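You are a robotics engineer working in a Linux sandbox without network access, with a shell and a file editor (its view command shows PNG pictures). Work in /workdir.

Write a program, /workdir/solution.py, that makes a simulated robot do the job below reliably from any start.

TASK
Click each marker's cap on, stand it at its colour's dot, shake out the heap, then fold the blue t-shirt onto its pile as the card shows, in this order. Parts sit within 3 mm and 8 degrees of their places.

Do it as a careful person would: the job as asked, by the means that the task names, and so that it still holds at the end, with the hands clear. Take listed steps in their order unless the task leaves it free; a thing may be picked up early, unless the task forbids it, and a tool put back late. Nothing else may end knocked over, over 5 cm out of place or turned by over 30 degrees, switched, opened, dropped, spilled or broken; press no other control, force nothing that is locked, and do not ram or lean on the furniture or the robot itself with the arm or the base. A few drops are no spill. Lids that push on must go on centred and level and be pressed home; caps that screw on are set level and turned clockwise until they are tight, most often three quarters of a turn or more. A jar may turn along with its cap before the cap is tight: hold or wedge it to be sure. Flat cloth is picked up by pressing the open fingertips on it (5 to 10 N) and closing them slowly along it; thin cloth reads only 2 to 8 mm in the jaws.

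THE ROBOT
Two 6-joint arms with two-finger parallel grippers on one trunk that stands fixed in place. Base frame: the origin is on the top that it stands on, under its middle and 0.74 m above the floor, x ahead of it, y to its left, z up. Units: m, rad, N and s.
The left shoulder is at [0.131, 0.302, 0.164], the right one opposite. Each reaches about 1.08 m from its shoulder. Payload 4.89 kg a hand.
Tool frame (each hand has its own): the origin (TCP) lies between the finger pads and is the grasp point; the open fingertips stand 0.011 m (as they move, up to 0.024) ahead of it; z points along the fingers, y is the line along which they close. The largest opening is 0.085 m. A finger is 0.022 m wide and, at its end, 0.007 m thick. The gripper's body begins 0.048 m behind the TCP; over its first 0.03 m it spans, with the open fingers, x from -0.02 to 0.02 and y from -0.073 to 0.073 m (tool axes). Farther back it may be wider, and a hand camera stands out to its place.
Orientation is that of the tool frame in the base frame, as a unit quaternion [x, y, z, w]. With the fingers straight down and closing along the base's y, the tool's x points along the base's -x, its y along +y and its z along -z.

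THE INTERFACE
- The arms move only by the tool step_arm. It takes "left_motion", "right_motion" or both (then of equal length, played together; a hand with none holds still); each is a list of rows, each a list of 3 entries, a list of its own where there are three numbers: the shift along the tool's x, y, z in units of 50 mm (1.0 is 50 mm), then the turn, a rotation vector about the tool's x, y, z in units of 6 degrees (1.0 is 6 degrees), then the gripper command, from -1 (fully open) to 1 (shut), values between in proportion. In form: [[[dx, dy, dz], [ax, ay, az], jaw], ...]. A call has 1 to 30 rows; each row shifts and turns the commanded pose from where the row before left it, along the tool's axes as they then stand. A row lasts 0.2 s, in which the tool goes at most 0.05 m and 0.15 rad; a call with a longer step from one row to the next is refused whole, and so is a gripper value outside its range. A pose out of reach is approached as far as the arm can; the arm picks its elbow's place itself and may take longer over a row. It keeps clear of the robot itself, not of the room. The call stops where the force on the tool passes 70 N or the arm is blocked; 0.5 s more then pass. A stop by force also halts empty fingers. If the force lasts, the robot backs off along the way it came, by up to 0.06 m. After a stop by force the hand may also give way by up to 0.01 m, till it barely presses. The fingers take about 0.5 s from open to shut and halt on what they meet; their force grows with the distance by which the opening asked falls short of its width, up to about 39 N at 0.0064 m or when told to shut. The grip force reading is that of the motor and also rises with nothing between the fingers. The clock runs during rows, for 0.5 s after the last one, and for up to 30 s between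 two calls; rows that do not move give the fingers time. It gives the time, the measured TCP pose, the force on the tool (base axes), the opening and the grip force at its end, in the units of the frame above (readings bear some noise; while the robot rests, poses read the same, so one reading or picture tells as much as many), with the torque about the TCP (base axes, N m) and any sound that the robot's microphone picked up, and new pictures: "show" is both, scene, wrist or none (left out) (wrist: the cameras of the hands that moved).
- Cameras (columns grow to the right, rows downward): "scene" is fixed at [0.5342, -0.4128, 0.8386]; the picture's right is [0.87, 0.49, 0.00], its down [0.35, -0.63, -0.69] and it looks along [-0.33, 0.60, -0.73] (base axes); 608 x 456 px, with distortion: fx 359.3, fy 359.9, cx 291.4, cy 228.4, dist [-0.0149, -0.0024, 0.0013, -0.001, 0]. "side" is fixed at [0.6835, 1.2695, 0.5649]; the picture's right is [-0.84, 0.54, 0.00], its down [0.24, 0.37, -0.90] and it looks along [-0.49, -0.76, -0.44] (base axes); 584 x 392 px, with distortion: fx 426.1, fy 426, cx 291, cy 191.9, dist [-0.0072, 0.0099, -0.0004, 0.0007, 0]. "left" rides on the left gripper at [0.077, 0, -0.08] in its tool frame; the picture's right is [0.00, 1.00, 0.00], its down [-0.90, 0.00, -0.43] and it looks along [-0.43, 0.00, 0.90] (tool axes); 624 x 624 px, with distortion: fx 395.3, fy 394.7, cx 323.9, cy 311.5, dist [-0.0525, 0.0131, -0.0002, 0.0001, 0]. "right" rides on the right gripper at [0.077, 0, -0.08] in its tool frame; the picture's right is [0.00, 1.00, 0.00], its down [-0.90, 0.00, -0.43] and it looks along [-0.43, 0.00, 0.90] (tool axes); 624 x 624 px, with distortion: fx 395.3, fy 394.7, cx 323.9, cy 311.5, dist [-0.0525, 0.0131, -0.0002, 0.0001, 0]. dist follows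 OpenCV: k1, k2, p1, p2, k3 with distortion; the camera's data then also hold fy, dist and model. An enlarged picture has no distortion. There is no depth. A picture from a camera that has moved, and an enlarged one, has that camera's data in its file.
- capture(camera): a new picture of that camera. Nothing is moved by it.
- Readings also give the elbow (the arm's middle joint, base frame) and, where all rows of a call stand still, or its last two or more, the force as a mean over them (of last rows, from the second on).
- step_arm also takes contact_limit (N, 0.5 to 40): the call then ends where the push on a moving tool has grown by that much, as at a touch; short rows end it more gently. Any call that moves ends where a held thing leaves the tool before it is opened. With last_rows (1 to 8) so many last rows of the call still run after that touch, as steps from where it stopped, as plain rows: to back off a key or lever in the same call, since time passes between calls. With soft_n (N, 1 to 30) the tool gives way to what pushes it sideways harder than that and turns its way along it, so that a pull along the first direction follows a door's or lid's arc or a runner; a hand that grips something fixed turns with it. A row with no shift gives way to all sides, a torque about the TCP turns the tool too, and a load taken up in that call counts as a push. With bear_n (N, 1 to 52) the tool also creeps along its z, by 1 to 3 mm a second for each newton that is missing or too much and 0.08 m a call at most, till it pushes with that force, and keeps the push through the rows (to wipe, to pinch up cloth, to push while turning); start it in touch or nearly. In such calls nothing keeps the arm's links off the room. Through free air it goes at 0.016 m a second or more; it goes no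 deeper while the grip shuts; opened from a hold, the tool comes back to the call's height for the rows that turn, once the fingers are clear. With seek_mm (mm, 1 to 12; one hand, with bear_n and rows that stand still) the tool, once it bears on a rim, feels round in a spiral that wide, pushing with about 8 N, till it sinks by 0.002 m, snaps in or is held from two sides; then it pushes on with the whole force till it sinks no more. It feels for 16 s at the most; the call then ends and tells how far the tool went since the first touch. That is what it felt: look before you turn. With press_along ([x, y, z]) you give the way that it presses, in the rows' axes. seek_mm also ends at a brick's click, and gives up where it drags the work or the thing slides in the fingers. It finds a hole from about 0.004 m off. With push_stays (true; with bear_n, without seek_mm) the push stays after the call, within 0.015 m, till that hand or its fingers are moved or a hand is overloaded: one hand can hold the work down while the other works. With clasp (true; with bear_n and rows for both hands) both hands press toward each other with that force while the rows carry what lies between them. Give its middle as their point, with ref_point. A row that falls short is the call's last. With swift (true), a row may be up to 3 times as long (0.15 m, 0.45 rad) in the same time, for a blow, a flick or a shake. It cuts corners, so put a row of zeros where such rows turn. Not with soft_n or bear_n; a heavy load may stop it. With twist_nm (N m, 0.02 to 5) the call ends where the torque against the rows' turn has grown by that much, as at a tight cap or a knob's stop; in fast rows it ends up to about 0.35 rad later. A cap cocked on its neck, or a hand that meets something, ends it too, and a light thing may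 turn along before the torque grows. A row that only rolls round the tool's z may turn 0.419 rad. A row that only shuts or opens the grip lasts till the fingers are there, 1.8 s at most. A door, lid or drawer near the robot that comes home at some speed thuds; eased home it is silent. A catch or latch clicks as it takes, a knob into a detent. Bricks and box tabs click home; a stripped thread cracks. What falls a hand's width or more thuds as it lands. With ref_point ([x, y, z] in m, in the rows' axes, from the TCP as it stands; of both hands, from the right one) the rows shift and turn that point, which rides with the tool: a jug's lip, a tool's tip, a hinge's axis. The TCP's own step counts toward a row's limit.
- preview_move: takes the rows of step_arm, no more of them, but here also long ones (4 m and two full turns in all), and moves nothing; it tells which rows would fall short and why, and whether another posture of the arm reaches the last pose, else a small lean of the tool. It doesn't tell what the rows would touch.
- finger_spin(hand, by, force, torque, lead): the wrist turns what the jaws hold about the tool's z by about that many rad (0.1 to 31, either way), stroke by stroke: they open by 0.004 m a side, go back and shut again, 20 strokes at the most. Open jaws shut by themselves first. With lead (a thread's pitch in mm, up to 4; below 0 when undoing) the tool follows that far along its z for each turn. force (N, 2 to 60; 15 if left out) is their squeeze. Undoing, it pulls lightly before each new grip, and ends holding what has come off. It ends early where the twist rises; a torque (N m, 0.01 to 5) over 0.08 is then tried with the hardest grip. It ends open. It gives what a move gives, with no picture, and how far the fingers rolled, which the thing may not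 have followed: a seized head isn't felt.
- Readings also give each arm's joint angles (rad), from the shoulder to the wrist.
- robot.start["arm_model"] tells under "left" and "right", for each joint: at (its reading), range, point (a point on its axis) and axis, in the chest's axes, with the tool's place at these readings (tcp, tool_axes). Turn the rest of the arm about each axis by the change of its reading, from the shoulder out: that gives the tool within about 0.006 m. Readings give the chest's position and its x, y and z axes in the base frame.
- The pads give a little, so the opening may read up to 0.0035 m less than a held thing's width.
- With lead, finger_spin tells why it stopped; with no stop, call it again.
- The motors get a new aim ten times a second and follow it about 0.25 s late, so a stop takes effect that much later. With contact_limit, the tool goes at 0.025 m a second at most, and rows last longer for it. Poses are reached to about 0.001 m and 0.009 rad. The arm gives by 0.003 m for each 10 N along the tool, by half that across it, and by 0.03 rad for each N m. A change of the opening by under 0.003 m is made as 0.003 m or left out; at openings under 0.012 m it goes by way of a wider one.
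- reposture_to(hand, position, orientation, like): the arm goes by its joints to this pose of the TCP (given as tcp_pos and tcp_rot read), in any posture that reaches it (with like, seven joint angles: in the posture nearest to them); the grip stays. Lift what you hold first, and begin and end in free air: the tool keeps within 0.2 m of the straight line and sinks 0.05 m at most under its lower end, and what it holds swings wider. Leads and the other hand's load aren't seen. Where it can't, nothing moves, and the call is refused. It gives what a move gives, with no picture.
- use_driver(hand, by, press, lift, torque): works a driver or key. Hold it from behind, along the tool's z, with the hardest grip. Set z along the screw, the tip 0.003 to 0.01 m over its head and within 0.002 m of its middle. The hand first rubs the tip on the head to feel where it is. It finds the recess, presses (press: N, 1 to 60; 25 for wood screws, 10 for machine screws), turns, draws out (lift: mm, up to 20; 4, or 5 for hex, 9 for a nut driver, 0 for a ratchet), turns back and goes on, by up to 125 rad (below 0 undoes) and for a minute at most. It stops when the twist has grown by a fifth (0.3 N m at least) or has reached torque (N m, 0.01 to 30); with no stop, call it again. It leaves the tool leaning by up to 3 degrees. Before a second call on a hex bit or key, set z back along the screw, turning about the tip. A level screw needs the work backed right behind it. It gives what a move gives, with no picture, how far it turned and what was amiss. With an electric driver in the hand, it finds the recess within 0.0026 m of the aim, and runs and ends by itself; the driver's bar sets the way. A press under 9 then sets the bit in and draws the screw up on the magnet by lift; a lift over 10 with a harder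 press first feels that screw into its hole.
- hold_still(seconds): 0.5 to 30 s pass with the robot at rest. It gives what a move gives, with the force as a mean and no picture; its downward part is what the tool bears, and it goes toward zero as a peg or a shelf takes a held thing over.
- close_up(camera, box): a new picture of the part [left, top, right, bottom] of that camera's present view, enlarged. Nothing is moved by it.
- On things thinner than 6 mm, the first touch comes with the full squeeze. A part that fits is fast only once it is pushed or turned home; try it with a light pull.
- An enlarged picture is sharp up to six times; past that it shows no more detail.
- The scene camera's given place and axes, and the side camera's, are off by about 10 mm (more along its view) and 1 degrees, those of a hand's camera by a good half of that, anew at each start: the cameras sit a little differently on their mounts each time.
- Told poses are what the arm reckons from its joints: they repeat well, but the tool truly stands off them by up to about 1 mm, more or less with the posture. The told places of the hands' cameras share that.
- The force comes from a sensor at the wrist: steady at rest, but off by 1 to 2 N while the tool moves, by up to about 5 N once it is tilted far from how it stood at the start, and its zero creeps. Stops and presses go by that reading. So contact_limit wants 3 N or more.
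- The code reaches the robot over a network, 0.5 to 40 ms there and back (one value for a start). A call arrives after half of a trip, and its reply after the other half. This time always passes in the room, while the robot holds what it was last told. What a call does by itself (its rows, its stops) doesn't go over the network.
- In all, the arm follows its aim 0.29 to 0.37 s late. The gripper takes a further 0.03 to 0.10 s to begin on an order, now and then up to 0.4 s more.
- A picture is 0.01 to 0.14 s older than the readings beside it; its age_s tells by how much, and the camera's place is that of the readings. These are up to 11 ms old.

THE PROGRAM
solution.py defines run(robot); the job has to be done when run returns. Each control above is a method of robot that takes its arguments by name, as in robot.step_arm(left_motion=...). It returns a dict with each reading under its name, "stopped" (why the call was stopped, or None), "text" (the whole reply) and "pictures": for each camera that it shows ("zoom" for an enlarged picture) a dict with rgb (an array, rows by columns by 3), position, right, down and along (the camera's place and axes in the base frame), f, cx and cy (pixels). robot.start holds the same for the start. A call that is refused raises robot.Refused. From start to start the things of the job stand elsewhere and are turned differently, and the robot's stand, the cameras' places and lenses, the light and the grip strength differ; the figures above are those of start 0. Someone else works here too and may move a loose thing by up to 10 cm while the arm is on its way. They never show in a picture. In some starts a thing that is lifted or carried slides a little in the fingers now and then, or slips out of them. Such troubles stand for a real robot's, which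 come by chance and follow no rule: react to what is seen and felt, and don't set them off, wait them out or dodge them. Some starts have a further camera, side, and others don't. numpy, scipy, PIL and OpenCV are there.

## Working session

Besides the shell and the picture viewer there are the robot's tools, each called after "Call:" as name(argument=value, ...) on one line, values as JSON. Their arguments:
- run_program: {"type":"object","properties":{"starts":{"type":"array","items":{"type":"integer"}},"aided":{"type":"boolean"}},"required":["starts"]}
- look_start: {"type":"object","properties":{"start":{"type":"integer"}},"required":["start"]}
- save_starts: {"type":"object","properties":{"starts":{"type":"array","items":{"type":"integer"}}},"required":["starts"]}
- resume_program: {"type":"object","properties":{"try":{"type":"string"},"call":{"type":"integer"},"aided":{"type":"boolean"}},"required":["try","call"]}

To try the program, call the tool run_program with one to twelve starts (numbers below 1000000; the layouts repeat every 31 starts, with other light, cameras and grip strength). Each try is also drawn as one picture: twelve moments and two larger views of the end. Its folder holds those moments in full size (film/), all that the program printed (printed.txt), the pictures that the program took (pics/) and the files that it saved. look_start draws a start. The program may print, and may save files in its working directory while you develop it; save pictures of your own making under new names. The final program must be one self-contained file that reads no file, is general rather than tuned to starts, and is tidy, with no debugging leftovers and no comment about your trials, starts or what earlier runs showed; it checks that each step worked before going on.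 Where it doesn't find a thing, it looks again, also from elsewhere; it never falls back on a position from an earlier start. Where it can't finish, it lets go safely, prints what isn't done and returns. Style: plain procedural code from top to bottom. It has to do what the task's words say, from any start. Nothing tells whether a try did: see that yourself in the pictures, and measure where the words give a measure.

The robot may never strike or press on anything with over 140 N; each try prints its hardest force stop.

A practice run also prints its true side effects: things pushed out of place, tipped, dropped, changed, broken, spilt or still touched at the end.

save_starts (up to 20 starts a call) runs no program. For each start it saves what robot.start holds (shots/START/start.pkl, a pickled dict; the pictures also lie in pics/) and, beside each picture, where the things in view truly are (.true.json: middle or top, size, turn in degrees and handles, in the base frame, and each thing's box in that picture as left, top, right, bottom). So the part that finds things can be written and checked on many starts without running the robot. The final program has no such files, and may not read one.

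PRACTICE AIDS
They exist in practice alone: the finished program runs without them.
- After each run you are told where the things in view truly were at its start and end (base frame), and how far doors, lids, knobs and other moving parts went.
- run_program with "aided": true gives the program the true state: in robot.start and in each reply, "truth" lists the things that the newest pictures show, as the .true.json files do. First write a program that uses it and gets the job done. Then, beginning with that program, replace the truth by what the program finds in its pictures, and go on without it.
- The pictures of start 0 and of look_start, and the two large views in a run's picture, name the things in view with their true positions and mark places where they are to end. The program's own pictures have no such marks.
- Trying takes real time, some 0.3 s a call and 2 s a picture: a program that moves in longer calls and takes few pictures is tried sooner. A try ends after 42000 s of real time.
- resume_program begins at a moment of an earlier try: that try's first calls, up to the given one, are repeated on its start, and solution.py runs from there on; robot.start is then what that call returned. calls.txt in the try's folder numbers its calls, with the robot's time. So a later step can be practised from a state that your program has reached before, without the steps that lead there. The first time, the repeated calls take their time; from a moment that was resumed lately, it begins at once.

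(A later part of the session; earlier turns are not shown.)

View /workdir/tmp/b.png

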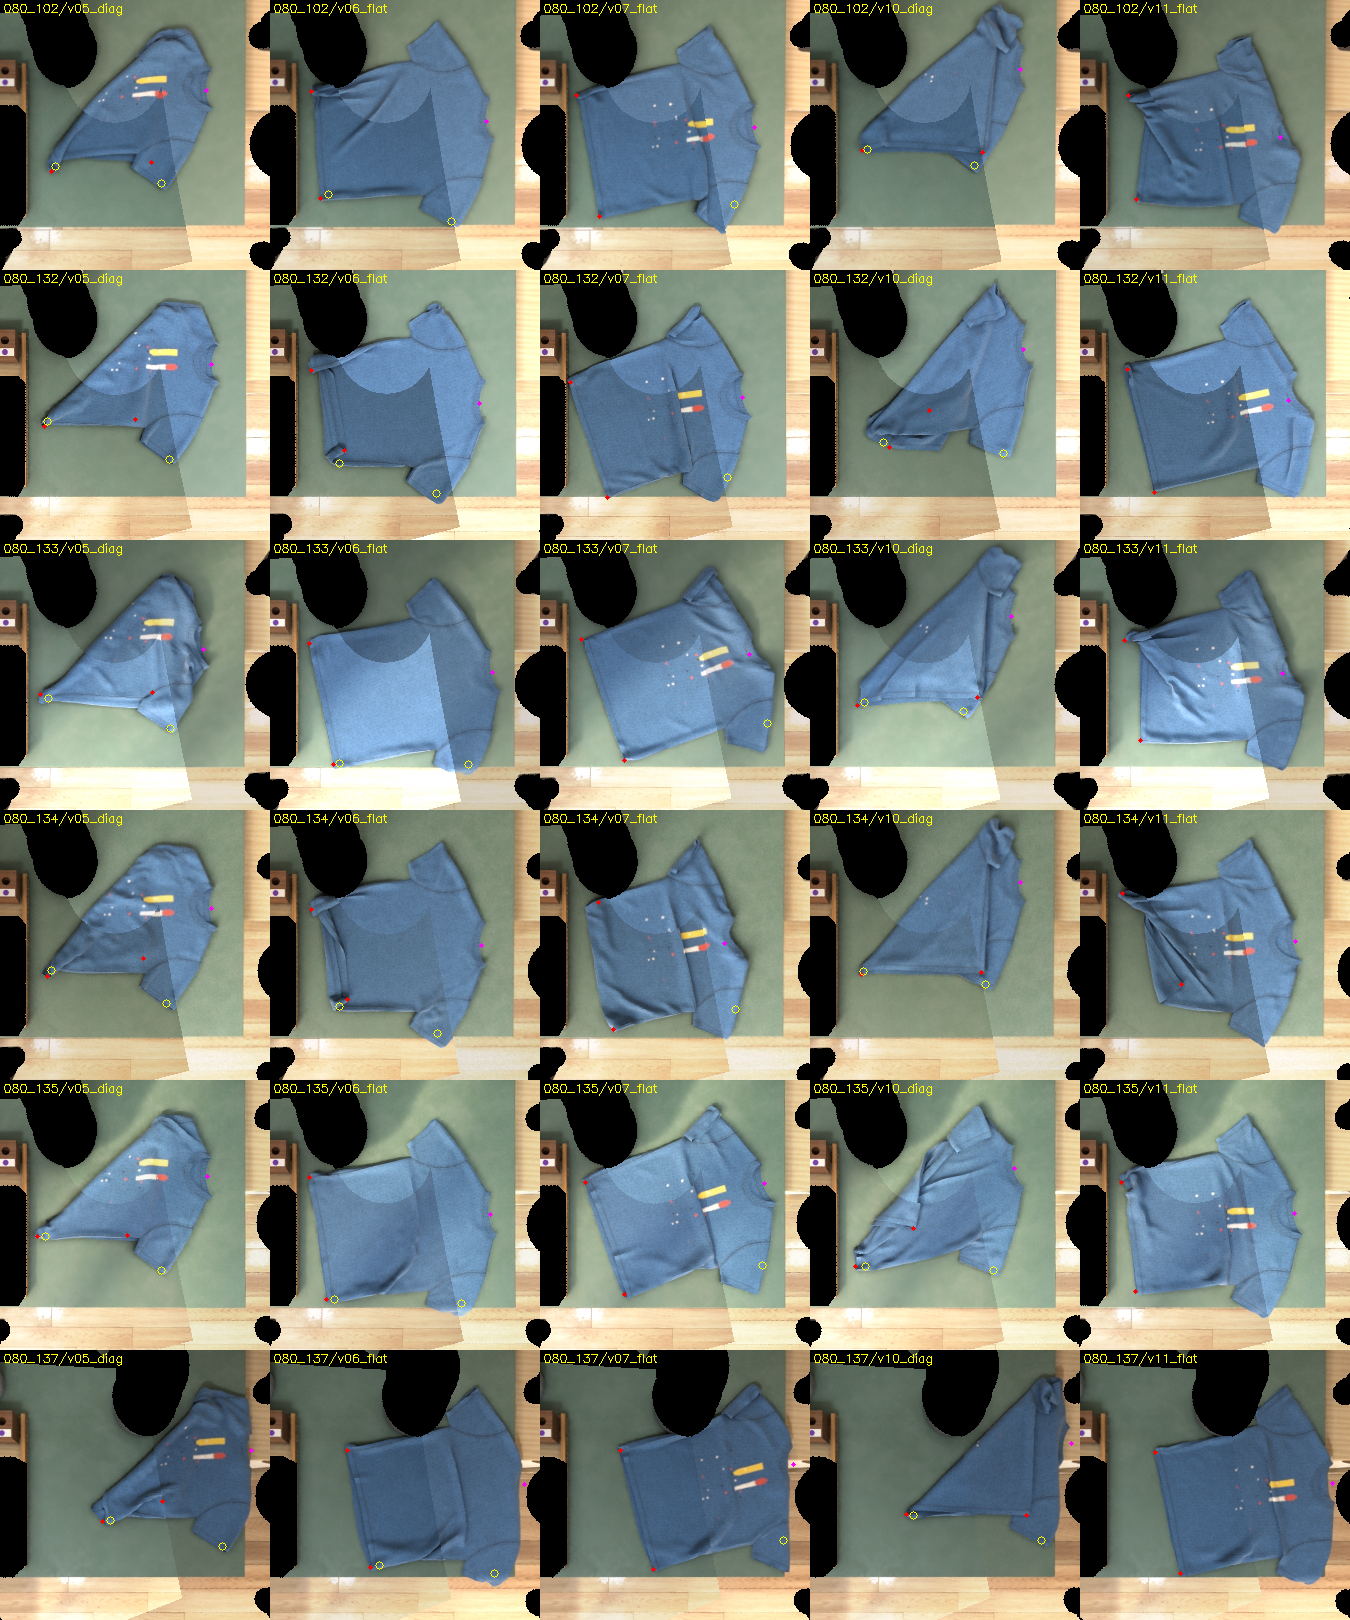

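```bash
cd /workdir && wc -l src/*.py && cat src/shirt.py
```

```text
    14 src/b1.py
    30 src/b2.py
    87 src/b3.py
   155 src/base.py
    64 src/c1.py
   110 src/cam.py
   186 src/cloth.py
   149 src/cloth_v1.py
   186 src/cloth_v10.py
   123 src/cloth_v2.py
   146 src/cloth_v3.py
   148 src/cloth_v4.py
   156 src/cloth_v5.py
   156 src/cloth_v6.py
   166 src/cloth_v7.py
   166 src/cloth_v8.py
   184 src/cloth_v9.py
   184 src/dbg.py
    33 src/e1.py
    24 src/e2.py
    51 src/e3.py
    37 src/e4.py
    31 src/e5.py
    45 src/e6.py
    89 src/e7.py
    51 src/e8.py
    64 src/e9.py
    71 src/f1.py
    34 src/f2.py
    34 src/f3.py
   151 src/fold.py
   159 src/fold_v1.py
    88 src/g1.py
    91 src/g2.py
    55 src/g3.py
    14 src/g4.py
    52 src/g5.py
    84 src/g6.py
    65 src/g7.py
   117 src/h1.py
   187 src/kin.py
    67 src/kin_old.py
   125 src/kin_v1.py
   166 src/kin_v2.py
   182 src/kin_v3.py
   185 src/kin_v4.py
    13 src/m1.py
    35 src/main.py
   500 src/markers.py
   296 src/markers_v1.py
   460 src/markers_v2.py
   484 src/markers_v3.py
    20 src/q1.py
   102 src/rods.py
    96 src/rods_v1.py
    96 src/rods_v2.py
   155 src/see.py
   138 src/see_v1.py
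   139 src/see_v2.py
   142 src/see_v3.py
   471 src/shirt.py
   284 src/shirt_v1.py
   302 src/shirt_v2.py
   328 src/shirt_v3.py
   396 src/shirt_v4.py
   405 src/shirt_v5.py
   435 src/shirt_v6.py
   449 src/shirt_v7.py
    20 src/x1.py
    18 src/x2.py
    52 src/x3.py
    48 src/x4.py
   134 src/x5.py
    17 src/y1.py
    17 src/y2.py
    39 src/y3.py
    92 src/z1.py
    52 src/z2.py
    35 src/z3.py
 11032 total


NECK, GRIP_LINE, SIDE_SPAN, ABOUT_AHEAD = 0.476, 0.398, 0.373, range(75, 130, 5)
FOOT, PILE, PILE_HALF = ARM_BASE * [1, -1, 0], vec(0.35, 0.081, 0.05), np.array([0.122, 0.1075])
# The way of the hands that lay the folded shirt down: toward the collars from the pile's middle, and above the pile's top.
LAYING = [(-0.14, 0.24), (-0.14, 0.185), (-0.078, 0.157), (0.001, 0.096), (0.059, 0.021)]
# Seconds after which the shirt isn't shaken out anew, and after which nothing more is tried with it.
PATIENCE = 1100, 1500


def inspect(z=0.003):
    """The shirt on the table, seen by both hands' cameras; None if it isn't there."""
    approach({"left": lookout("left", vec(0.31, 0.53, 0) + S["shift"], 0.62, (270, 300, 240, 330), rest()), "right": (*rest(), OPEN)})
    views = [glance("left")]
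    approach({"left": ASIDE, "right": lookout("right", vec(0.31, 0.38, 0) + S["shift"], 0.48, (100, 120, 80, 140), ASIDE)})
    views.append(glance("right"))
    keep(S.get("tag", "table"), views)  #D
    return cloth_map(views, z)


def pile_view(z, distance, heading, tilt):
    middle = at(PILE + S["shift"] + S["pile moved"], z)
    approach({"left": ASIDE, "right": lookout("right", middle, distance, heading + np.array([0, 20, -20, 40]), ASIDE, (tilt, tilt + 10, tilt + 25))})
    return glance("right", False)


def inspect_pile(z):
    """The pile, and what lies on it, from straight above."""
    views = [pile_view(PILE[2], 0.40, 120, 15)]
    keep("pile" if z > 0.05 else "bare", views)  #D
    m = cloth_map(views, z, (-np.inf, boxes()[0, 1, 1] + 0.03))
    if m is None:
        raise Stuck("the pile isn't found")
    return m


def find_pile():
    """The pile's middle, the way in which its collars point and where its print lies."""
    m = inspect_pile(0.047)
    (x, y), _, angle = cv2.minAreaRect((m["points"] * 1000).astype(np.float32))
    S["pile"], S["print"] = vec(x / 1000, y / 1000, (135 + (angle + 45) % 90) * DEG), find_print(m)
    S["pile moved"] = at(S["pile"] - PILE - S["shift"], 0)
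    print("pile", S["pile moved"], S["pile"][2] / DEG, _, in_shirt(S["pile"], S["print"]))  #D


def pile_top():
    """A grid of points on the top of the pile, in rows from its folds to its collars."""
    views = [pile_view(0.06, 0.33, heading, tilt) for heading, tilt in [(105, 25), (135, 8), (180, 25)]]
    keep("stereo", views)  #D
    grid = on_shirt(S["pile"], *np.mgrid[-0.10:0.10:0.001, -0.08:0.08:0.001])
    return grid + relief(views, grid)[..., None] * Z


def ways(lie):
    """The directions up the shirt and to its right."""
    return flat(lie[2]), flat(lie[2] - math.pi / 2)


def in_reach(spot):
    """The nearest spot that is on the table and far enough from the left arm's foot."""
    off_foot = at(spot - FOOT, 0)
    return np.minimum(spot + unit(off_foot) * max(0.128 - np.linalg.norm(off_foot), 0), at(S["table"][1] - 0.012, 0))


def edge_at(m, point, way, depth=0.007):
    """The spot so deep inside the shirt's outline on a line through the point, on the side to which the way leads."""
    points = at(point, 0) + np.arange(-0.06, 0.06, 0.001)[:, None] * way
    inside = np.flatnonzero(read(m, "outside", points) < 0)
    return points[inside.max(initial=0)] - depth * way


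def corner_at(m, point, way, within):
    """The point of the shirt near this one that lies farthest along a way."""
    near = m["points"][np.linalg.norm(m["points"] - point[:2], axis=1) < within]
    if not len(near):
        raise Stuck("the shirt's corner isn't where it should be")
    return at(near[(near @ way[:2]).argmax()], 0)


def end_hold(m, end):
    """A spot just inside this end of the shirt, and the way out from it."""
    out = unit(end - at(m["points"][np.linalg.norm(m["points"] - end[:2], axis=1) < 0.035].mean(0), 0) + 1e-4 * X)
    return in_reach(end - 0.008 * out), out


def hem_hold(m, lie, side):
    up, out = ways(lie)[0], side * ways(lie)[1]
    return in_reach(edge_at(m, corner_at(m, on_shirt(lie, 0, 0.17 * side), out - up, 0.1) + 0.016 * up, out))


def cuff_hold(m, lie, side, u):
    """A spot on the cuff, so far up the shirt, and the way out from it."""
    out = on_shirt((0, 0, lie[2]), -0.575, 0.818 * side)
    return in_reach(edge_at(m, on_shirt(lie, u, side * (0.21 + 0.7 * (u - 0.268))), out)), out


def sleeve_hold(m, lie, side):
    """A spot on the sleeve's upper edge, from which the opposite hem corner hangs lowest, and the way out from it."""
    out = on_shirt((0, 0, lie[2]), 0.84, 0.54 * side)
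    return in_reach(edge_at(m, on_shirt(lie, 0.385, 0.2 * side), out, 0.01)), out


def clear_of_shoulder(spots):
    """The shift along the table that brings these spots out from under the left shoulder."""
    return max(0.0, *(0.3 - spot[0] for spot in spots)) * X + 0.05 * Z


def hanging_length():
    """How far the shirt hangs down from the left hand."""
    top = tip_of("left")
    approach({"right": lookout("right", at(top, 0.3), 0.5, (90, 75, 105), None, (80, 70, 60))})
    v = glance("right")
    keep("hang", [v])  #D
    heights, across = np.arange(top[2] - 0.15, 0.03, -0.004), unit(np.cross(top - v["place"], Z))
    grid = at(top, 0) + heights[:, None, None] * Z + np.arange(-0.16, 0.16, 0.004)[:, None] * across
    labels, count = ndimage.label(ndimage.binary_opening(is_blue(warp(v, grid)) & (warp(v, grid, v["hidden"]) == 0), iterations=2))
    if not count:
        raise Stuck("the shirt doesn't hang from the hand")
    return top[2] - heights[(labels == 1 + np.bincount(labels.ravel())[1:].argmax()).any(1)].min()


def over_the_edge(span, z):
    edge, y = S["table"][1, 0], max(0.24, 0.26 + S["shift"][1])
    return {"right": vec(edge + 0.04, y, z), "left": vec(edge + 0.02, y + span, z)}


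def stretch(span):
    """Draws the left hand so far from the right one, or till the shirt between them is taut, and gives the span that it leaves."""
    right = tip_of("right")
    way = unit(tip_of("left") - right)
    if follow(plan({"left": [right + span * way], "right": [right]}), step=0.004, contact_limit=3)["stopped"]:
        span = np.linalg.norm(tip_of("left") - right) - 0.015
        follow(plan({"left": [right + span * way], "right": [right]}))
    return span


def shake_out(spot, out):
    """Shakes the shirt from this spot, takes its lowest corner with the right hand, shakes it between both and draws it onto the table."""
    edge, dy = S["table"][1, 0], max(S["shift"][1], 0)
    tail, way = vec(edge - 0.125, 0.30 + dy, 0), flat(110 * DEG)
    free = spot + (clear_of_shoulder([spot]) if spot[1] < 0.65 else 0.05 * Z)
    approach({"right": (*rest(), OPEN)})
    follow(pinch({"left": [spot, free, at(free, 0.3), at((free + tail) / 2 + 0.07 * X, 0.6), at(tail + 0.07 * way, 0.66)]}, {"left": out}, 0.03))
    S["lifted"] = True
    for _ in range(2):
        shake(["left"], 0.10, 3)
        length = hanging_length()
        if length > 0.42:
            break
    drawn = min(0.40, length - 0.05)
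    follow(plan({"left": [at(tail, length + 0.02), at(tail + 0.10 * way, length - 0.06), at(tail + drawn * way, length + 0.07 - drawn)]}))
    approach({"right": lookout("right", tail + 0.08 * way, 0.35, (90, 110, 70))})
    views = [glance("right")]
    keep("tail", views)  #D
    m = cloth_map(views, 0.005)
    if m is None:
        raise Stuck("the shirt's lower end isn't seen")
    spot, out = end_hold(m, corner_at(m, vec(1.35, tail[1], 0), -way, 1))
    span = 0.087 + 0.69 * np.linalg.norm((tip_of("left") - spot)[:2]) + 0.9 * tip_of("left")[2]
    slack = over_the_edge(span - 0.04, 0.37)
    pinch({"right": [spot, at(spot, 0.22), slack["right"]]}, {"right": out})
    follow(plan({h: [at(tip_of(h), max(0.22, tip_of(h)[2] + 0.05)), slack[h]] for h in HANDS}))
    span = stretch(span)
    print("length", length, "span", span, force("left"), force("right"))  #D
    shake(HANDS, 0.09, 2)
    end = vec(edge - 0.18 + 0.27 * dy, 0.29 + 0.8 * dy, 0)
    rights = [over_the_edge(span, 0.14)["right"], at(end + 0.10 * X, 0.07), at(end, 0.012)]
    follow(plan({"right": rights, "left": [r + span * flat(angle * DEG) for r, angle in zip(rights, (93, 113, 134 + 45 * dy))]}))
    release(0.03, HANDS)


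def from_rim(lie):
    """How far the spread shirt's hem keeps from the board's rim."""
    return on_shirt(lie, 0, np.array([-0.17, 0.17]))[:, 1].min() - boxes()[0, 1, 1]


def best_lie():
    """Where the spread shirt fits best between the board, the left arm's foot and the table's edges."""
    edge = outline([1, -1])[0]

    def space(lie):
        points = on_shirt(lie, *edge.T)
        x, y = S["table"][1] - points[:, :2].max(0)
        foot = np.linalg.norm(points - FOOT, axis=1).min() - 0.075
        return min(foot, (x + 0.035) / 2, (y + 0.07) / 3, (from_rim(lie) - 0.005) / 2, 0.015) - 0.01 * lie[1]

    return max((vec(S["table"][1, 0] - 0.008 - 0.17 * math.sin(angle * DEG), y, angle * DEG) for angle in range(92, 108, 2) for y in np.arange(0.24, 0.42, 0.01)), key=space)


def drawing_in(span, right_angle, left_angle):
    """The tracks on which the hands draw the hanging shirt flat over the table's front edge; their turns count from these angles of the shirt."""
    goal, tracks = best_lie(), {h: [] for h in HANDS}
    out, angle, front, end = ways(goal)[1], goal[2] / DEG, over_the_edge(0, 0.37)["right"] + 0.025 * Y, on_shirt(goal, 0.014, -0.16)
    for point, along, slope, down in [(front, 93, 90, 0), (at(front, 0.14), 95, 90, 0), (at(end + 0.33 * out + 0.025 * Y, 0.10), angle, 60, 0),
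                                      (at(end + 0.2 * out + 0.015 * Y, 0.06), angle, 25, 0), (at(end + 0.06 * out, 0.035), angle, 8, 0.55), (at(end, 0.007), angle, 0, 1)]:
        ahead = (0.11 * down - 0.02) * (math.sin(slope * DEG) * Z - math.cos(slope * DEG) * out)
        tracks["right"].append(np.r_[point, along - right_angle])
        tracks["left"].append(np.r_[point + (span - 0.012 * down) * unit(0.35 * flat(along * DEG) + ahead), along - left_angle + 35 * down])
    return {h: stroked(track, -0.03 * out) for h, track in tracks.items()}


def spread(m, lie, side):
    """Lifts the shirt by the hem corner and the sleeve of this side, shakes it and draws it flat. Taken by its outer side, it is turned over."""
    (cuff, off_cuff), hem, armpit = cuff_hold(m, lie, side, 0.345), hem_hold(m, lie, side), on_shirt(lie, *HALF_SHIRT[2] * [1, side])
    span, free = min(np.linalg.norm(hem - armpit) + np.linalg.norm(cuff - armpit), SIDE_SPAN), clear_of_shoulder([(hem + cuff) / 2])
    drawing = drawing_in(span, lie[2] / DEG, lie[2] / DEG - 35 * side)
    tracks = {h: [spot, spot + free, at(spot + free + 0.03 * X, 0.22)] + drawing[h] for h, spot in [("right", hem), ("left", cuff)]}
    legs = pinch(tracks, {"right": side * ways(lie)[1], "left": off_cuff})
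    follow(legs[:3])
    if span < SIDE_SPAN - 0.015:
        legs[2:] = plan(drawing_in(stretch(SIDE_SPAN), 93, 93))
    print("span", span, np.linalg.norm(tip_of("left") - tip_of("right")), force("left"), force("right"))  #D
    shake(HANDS, 0.09, 2)
    lay(legs[3:], 0.048)


def smooth(m, lie):
    """Draws hem corners and shoulders that lie short of their places outward, which takes the pleats out, and draws the shirt off the board's rim."""
    (up, right), near = ways(lie), from_rim(lie)
    away = (0.03 - near) * (near < 0.012)
    for side in (1, -1):
        hem, seam, shoulder = np.maximum(read(m, "outside", on_shirt(lie, [0, 0.03, 0.455], np.array([0.14, 0.17, 0.115]) * side)), 0)
        shifts = {"right": seam * side * right + (away - hem) * up, "left": (away + 1.1 * shoulder) * up}
        ends = {"right": in_reach(on_shirt(lie, 0.022 + away - min(near, 0), 0.01 + 0.128 * side)), "left": in_reach(on_shirt(lie, 0.425 + away, 0.115 * side))}
        if max(hem, seam, shoulder, away) > 0.008:
            slide({h: (ends[h] - shifts[h], shifts[h], side * right) for h in HANDS})


def find_heap():
    """A spot by which to lift the shirt from the shelf beside the table, and the way out from it."""
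    looks = [(vec(x, 0.95, -0.04) + S["shift"], heading) for x, heading in [(0.02, 200), (0.2, 160), (-0.1, 240)]]
    for _ in range(5):
        target, heading = looks.pop(0)
        approach({"left": lookout("left", target, 0.38, (heading, heading + 30, heading - 30), rest()), "right": (*rest(), OPEN)})
        views = [glance("left")]
        keep("heap", views)  #D
        m = cloth_map(views, -0.03, (S["table"][1, 1], np.inf))
        if m and np.linalg.norm(m["points"].mean(0) - target[:2]) < 0.06:
            out = flat(S["dice"].uniform(188, 197) * DEG)
            return at(edge_at(m, at(m["points"].mean(0), 0) + 0.09 * out, out, 0.008), -0.04), out
        looks.insert(0 if m else len(looks), (at(m["points"].mean(0), -0.04) if m else target, heading))
    raise Stuck("the shirt isn't found")


def any_hold(m, heading):
    """A spot by which to lift the shirt, and the way out from it: its end toward the heading if it lies on the table,
    else its fold on the pile, else the heap's edge."""
    points = m["points"] if m else np.zeros((0, 2))
    clear = np.linalg.norm(points - FOOT[:2], axis=1) > 0.24
    free = points[clear & (points[:, 1] > boxes()[0, 1, 1] + 0.035) & (points < S["table"][1] - 0.01).all(1)]
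    if len(free) * CELL ** 2 > 0.003:
        return end_hold(m, at(free[(free @ flat(S["dice"].normal(heading, 15) * DEG)[:2]).argmax()], 0))
    if S.get("lifted"):
        top = pile_top().reshape(-1, 3)
        covered = top[top[:, 2] > PILE[2] + 0.005]
        if len(covered) > 0.12 * len(top):
            corner = covered[(covered @ flat(S["pile"][2] - S["dice"].normal(135, 20) * DEG)).argmax()]
            return at(corner, PILE[2] + 0.008), -ways(S["pile"])[0]
    return find_heap()


def crease(u):
    """How far from the middle the sides are folded; the hem's end is narrower, so that it stays hidden under the chest."""
    return 0.089 + 0.027 * u


def fold_side(m, lie, side):
    """Folds this side of the shirt, with its sleeve, onto the back; the inner side comes first. Gives the new map and lie."""
    up, out = ways(lie)[0], side * ways(lie)[1]
    (cuff, off_cuff), tracks = cuff_hold(m, lie, side, 0.33), {}
    for hand, spot, half, turn, pull, stroke in [("right", hem_hold(m, lie, side), crease(0), 0, -0.001, -out),
                                                 ("left", cuff, crease(0.33) + 0.009, 70 * side, 0.013, off_cuff - 2 * (off_cuff @ out) * out)]:
        flap = side * in_shirt(lie, spot)[1] - half
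        arc = [np.r_[spot - across * flap * out + pull * up + (0.007 * across + high * flap) * Z, turn * across / 2] for across, high in [(1, 0.85), (2, 0)]]
        tracks[hand] = [spot] + stroked(arc, 0.03 * stroke)
    legs = pinch(tracks, {"right": out, "left": off_cuff})
    if not attempt(lay, legs, 0.025):
        release(0.03, HANDS)
    S["tag"] = "one" if side < 0 else "strip"  #D
    m = inspect(0.005)
    if m is None:
        raise Stuck("the shirt isn't on the table")
    u, w = outline([1, -1])[0].T
    lie, misses = refine(m, lie, np.c_[u, np.clip(w, 0.002 - crease(u), crease(u) - 0.002 + (side < 0))])
    print("check", side, lie, f"{agreement(misses, 0.008):.2f} {agreement(misses, 0.015):.2f} {np.nanmin(misses):.3f} {np.nanmax(misses):.3f}")  #D
    if agreement(misses, 0.015) < 0.75 + 0.05 * side or np.nanmin(misses) < -0.024:
        raise Stuck("a side's fold isn't straight")
    return m, lie


def look_at_collar(lie):
    """Where the middle of the strip is at the level of its neck, as seen by the hands that hold up its hem."""
    views = sorted((glance(h, False) for h in HANDS), key=lambda v: abs(in_shirt(lie, v["place"])[1]))
    keep("dragged", views)  #D
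    m = cloth_map(views, 0.005, (boxes()[0, 1, 1] + 0.005, np.inf))
    seen, miss = find_collar(m, lie) if m else (lie, 1)
    print("collar", in_shirt(lie, on_shirt(seen, NECK, 0)), seen[2] / DEG, miss, TRUTH[0] and in_shirt(lie, TRUTH[0]["neck"]))  #D
    if miss > 0.004:
        raise Stuck("the collar isn't seen")
    lie = np.r_[on_shirt((*on_shirt(seen, NECK, 0)[:2], lie[2]), -NECK, 0)[:2], lie[2]]
    sides = [in_shirt(lie, edge_at(m, on_shirt(lie, 0.425, s * crease(0.425)), s * ways(lie)[1], 0))[1] for s in (-1, 1)]
    print("sides", sides)  #D
    return on_shirt(lie, NECK, np.mean(sides) * (abs(np.ptp(sides) / 2 - crease(0.425)) < 0.012))


def fold_hem(m, lie):
    """Draws the strip by its hem corners till its upper half lies across the pile, where both hands reach it, and folds the hem up to the collar.
    It halts on the way to look at the collar against the table. Gives the shirt's lie."""
    (up, out), pile, sides = ways(lie), S["pile"], {"right": -1, "left": 1}
    closing = {h: unit(s * out - up) for h, s in sides.items()}
    spots = {h: corner_at(m, on_shirt(lie, 0, s * crease(0)), closing[h], 0.06) - 0.014 * closing[h] for h, s in sides.items()}
    skew, across = (spots["left"] - spots["right"]) @ up / 2, {h: in_shirt(lie, spot)[1] for h, spot in spots.items()}

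    def lie_at(neck, angle):
        return np.r_[(neck - NECK * flat(angle))[:2], angle]

    def tracks(now, turned, steps):
        return {h: [np.r_[on_shirt(now, u + s * skew * math.cos(2 * yaw * DEG), across[h], z), turned - s * (yaw - steps[0][2])] for u, z, yaw in steps]
                for h, s in sides.items()}

    halt, top = lie_at(on_shirt(pile, 0, 0.235), pile[2] - 88 * DEG), [(0.14, 0.205, 18), (0.27, 0.235, 45)]
    first = tracks(halt, (halt[2] - lie[2]) / DEG, [(0.35, 0.115, 0), (0.035, 0.12, 0), *top, (0.27, 0.075, 90), (0.27, 0.15, 90), (0.27, 0.075, 90)])
    follow(pinch({h: [spot, at(spot - 0.02 * up, 0.07)] + first[h] for h, spot in spots.items()}, closing, 0.03, 4)[:5], 0.035)
    neck, hem = look_at_collar(halt), on_shirt(halt, 0.035, 0)
    way, reach = unit(neck - hem), (np.linalg.norm(neck - hem) + 0.447) / 2
    drawn = lie_at(neck - way * (in_shirt(pile, neck)[1] - 0.073) / (way @ ways(pile)[1]), math.atan2(way[1], way[0]))
    if abs(in_shirt(pile, on_shirt(drawn, NECK, 0))[0]) > 0.035:
        raise Stuck("the shirt would miss the pile")
    back = tracks(halt, 0, [*top[::-1], (0.035, 0.12, 0)])
    over = tracks(drawn, (drawn[2] - halt[2]) / DEG, [top[1], *top, (0.37, 0.15, 80), (GRIP_LINE + 0.015, 0.075, 90)])
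    farther = np.r_[on_shirt(drawn, NECK - reach, 0) - hem, 0]
    lay(plan({h: stroked(back[h][1:] + [back[h][-1] + farther] + over[h][1:], 0.016 * (ways(drawn)[0] + s * ways(drawn)[1])) for h, s in sides.items()}), 0.03)
    inspect_pile(0.062)  #D
    print("neck off", TRUTH[0] and np.array(in_shirt(drawn, TRUTH[0]["neck"])) - [NECK, 0], drawn[2] / DEG, reach, skew, across)  #D
    return drawn


def turn_onto_pile(lie):
    """Lifts the folded shirt by hem and shoulders together, turns it and lays it face up on the pile, its collar over the others."""
    up, pile, tracks = ways(lie)[0], S["pile"], {}
    turn = (pile[2] - math.pi - lie[2]) / DEG
    for hand, w in (("left", 0.076), ("right", -0.076)):
        spot = on_shirt(lie, GRIP_LINE + 0.042, -w, PILE[2] + 0.001)
        turning = np.r_[on_shirt(pile, -0.07, -0.05, 0.30) + w * flat(lie[2] + (90 + turn / 2) * DEG), turn / 2]
        laying = [np.r_[on_shirt(pile, u, w, PILE[2] + z), turn] for u, z in LAYING]
        tracks[hand] = [spot, at(spot - 0.11 * up, 0.17), at(spot - 0.16 * up, 0.29), turning] + stroked(laying, 0.08 * ways(pile)[0] + 0.004 * Z)
    FILM.update(HANDS)  #D
    legs = pinch(tracks, {h: up for h in HANDS}, 0.084, 8)
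    follow(legs[:4], 0.035)
    truth("hang")  #D
    lay(legs[4:], 0.025, 0.044)
    FILM.clear()  #D


def pat_down(spot):
    """Presses a bulge on the pile flat."""
    hover, down = plan({"right": [spot + 0.05 * Z, at(spot, PILE[2] + 0.006)]}, {"right": ways(S["pile"])[0]})
    approach({"right": (*hover[0]["right"], 0.025)})
    press(down[-1], 0.025, 8)
    release(0.025, ["right"])


def check_pile():
    """Pats bulges down, and makes sure that the shirt covers the pile squarely and smoothly, with its print and collar on top."""
    m = inspect_pile(0.062)
    shown, (u, w) = find_print(m), in_shirt(S["pile"], m["points"])
    print("on pile", np.array([u.min(), u.max(), w.min(), w.max()]), shown is not None and shown - S["print"])  #D
    oblique()  #D
    if shown is None:
        raise Stuck("the shirt doesn't lie face up on the pile")
    along, across = np.subtract(in_shirt(S["pile"], shown), in_shirt(S["pile"], S["print"]))
    sticks_out = np.minimum(np.abs(w) - PILE_HALF[1] - 0.003, np.abs(w - across) - 0.12).max() > 0
    if abs(along - 0.015) > 0.022 or abs(across) > 0.019 or np.abs(u).max() > PILE_HALF[0] + 0.02 or sticks_out:
        raise Stuck("the shirt doesn't lie square on the pile")
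    for pats in (3, 2, 1, 0):
        top = pile_top()
        heights, level = top[..., 2], np.median(top[..., 2])
        print("heights", level, heights.max(), np.unravel_index(heights.argmax(), heights.shape), "low", np.percentile(heights[:-25], 3), "collar", heights[-20:, 50:-50].mean())  #D
        if heights.max() - level < 0.0135 or not pats:
            break
        pat_down(top[heights == heights.max()][0])
    inspect_pile(0.062)  #D
    if np.percentile(heights[:-25], 3) < PILE[2] or heights.max() - level > 0.02 or heights[-20:, 50:-50].mean() > level:
        raise Stuck("the shirt doesn't lie smoothly on the pile")


def put_shirt_down():
    """Drapes a shirt that is still in hand on the free part of the table."""
    hand = next((h for h in HANDS if S["jaw"][h] == 1 and opening(h) > LAYER / 2 and tip_of(h)[2] > 0.07), None)
    release(0.03, [h for h in HANDS if h != hand])
    if hand:
        middle = vec(S["table"][1, 0] - 0.15, 0.33 + 0.7 * max(S["shift"][1], 0), 0)
        end = middle + (0.3 if hand == "left" else 0.03) * flat(105 * DEG)
        attempt(approach, {"right": (*rest(), OPEN)} if hand == "left" else {"left": ASIDE})
        for z in (0.58, 0.48, 0.38, 0.25):
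            if attempt(lambda: go(*sum(plan({hand: [at(tip_of(hand), max(tip_of(hand)[2], z - 0.15)), at(middle, z), at(end, 0.06)]}), []))):
                return
        travel(hand, at(middle, 0.2), pose(hand)[1])


def flatness(m):
    """The shirt's lie, the share of its outline that is where it belongs if it lies spread face down, and the widest miss."""
    edge, out = outline([1, -1])
    lie, misses = match(m, edge, out, ABOUT_AHEAD)
    misses = misses[~np.isnan(misses) & (on_shirt(lie, *edge.T)[:, :2] < S["table"][1] + 0.015).all(1)]
    face_down = find_print(m) is None and abs(lie[2] / DEG - 100) < 15
    return lie, face_down * ((-0.02 < misses) & (misses < 0.01)).sum() / max(len(misses), 100), misses.max(initial=0)


def lately(done, *steps):
    """The last of the steps that were done, as far back as they were of these kinds."""
    return list(itertools.takewhile(lambda step: step in steps, done[::-1]))


def next_steps(m, done):
    """The steps that would bring the shirt on, the best first, from how it lies and from what was done; each comes with what it has to know."""
    if m:
        lie, share, widest = flatness(m)
        print("open", lie, best_lie(), f"{share:.2f} print {9.0 * (find_print(m) is not None)}", *[f"| {s} {l[2] / DEG:.0f} {max(e, 0):.2f}" for s in (1, -1) for e, l in [find_side(m, s, ABOUT_AHEAD)]], f"rim {from_rim(lie):.3f}")  #D
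        if share > max(0.85, 0.91 - 0.01 * done.count(spread)) and from_rim(lie) > 0.012 and lately(done, fold, smooth).count(fold) < 2:
            yield fold, m, lie
        if share > 0.58 + 0.15 * len(lately(done, smooth)) and widest < 0.07:
            yield smooth, m, lie
        for side in (1, -1) * (lately(done, spread, smooth, fold).count(spread) < 3 + (find_print(m) is not None)):
            clear, lie = find_side(m, side, ABOUT_AHEAD)
            if clear > 0 and 77 < lie[2] / DEG < 116:
                yield spread, m, lie, side
        clear, lie, side = max(((*find_side(m, side, range(0, 360, 5)), side) for side in (1, -1)), key=lambda found: found[0])
        print("any", side, lie, clear)  #D
        if clear > 0.1:
            yield shake_out, *sleeve_hold(m, lie, side)


def fold(m, lie):
    for side in (-1, 1):
        m, lie = fold_side(m, lie, side)
    neck, miss = find_collar(m, lie)
    if miss < 0.0028 and abs(in_shirt(lie, on_shirt(neck, NECK, 0))[1]) > 0.018:
        raise Stuck("the collar isn't in the middle")
    find_pile()
    turn_onto_pile(fold_hem(m, lie))
    check_pile()


def fold_shirt():
    """Shakes the heap out, spreads the shirt and folds it; after each step it looks at what the shirt needs next.
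    A step that has left the shirt as it was isn't tried again."""
    find_pile()
    m, done, in_vain, began = None, [], [], S["last"]["time"]
    while len(in_vain) < 12:
        try:
            before, m = m, inspect() if in_vain else None
            if bool(m) != bool(before) or m and (m["body"] ^ before["body"]).sum() * CELL ** 2 > 0.0015:
                in_vain = []
            untried = (found for found in next_steps(m, done) if found[0] not in in_vain)
            step, *facts = next(untried, None) or (shake_out, *any_hold(m, 295 if done[-1:] == [shake_out] else 50))
            if S["last"]["time"] > began + PATIENCE[step is not shake_out]:
                break
            done, in_vain = done + [step], in_vain + [step]
            S["tag"] = {shake_out: "diag", spread: "flat", smooth: "flatter", fold: "x"}[step]  #D
            step(*facts)
            if step is fold:
                return
        except Stuck as trouble:
            print(f"Setback: {trouble}.")
            failed(trouble)  #D
            S["tag"] = "stuck"  #D
            in_vain.append(None)
            attempt(put_shirt_down)
            attempt(release, 0.04, HANDS)
    raise Stuck("the shirt isn't folded")
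```

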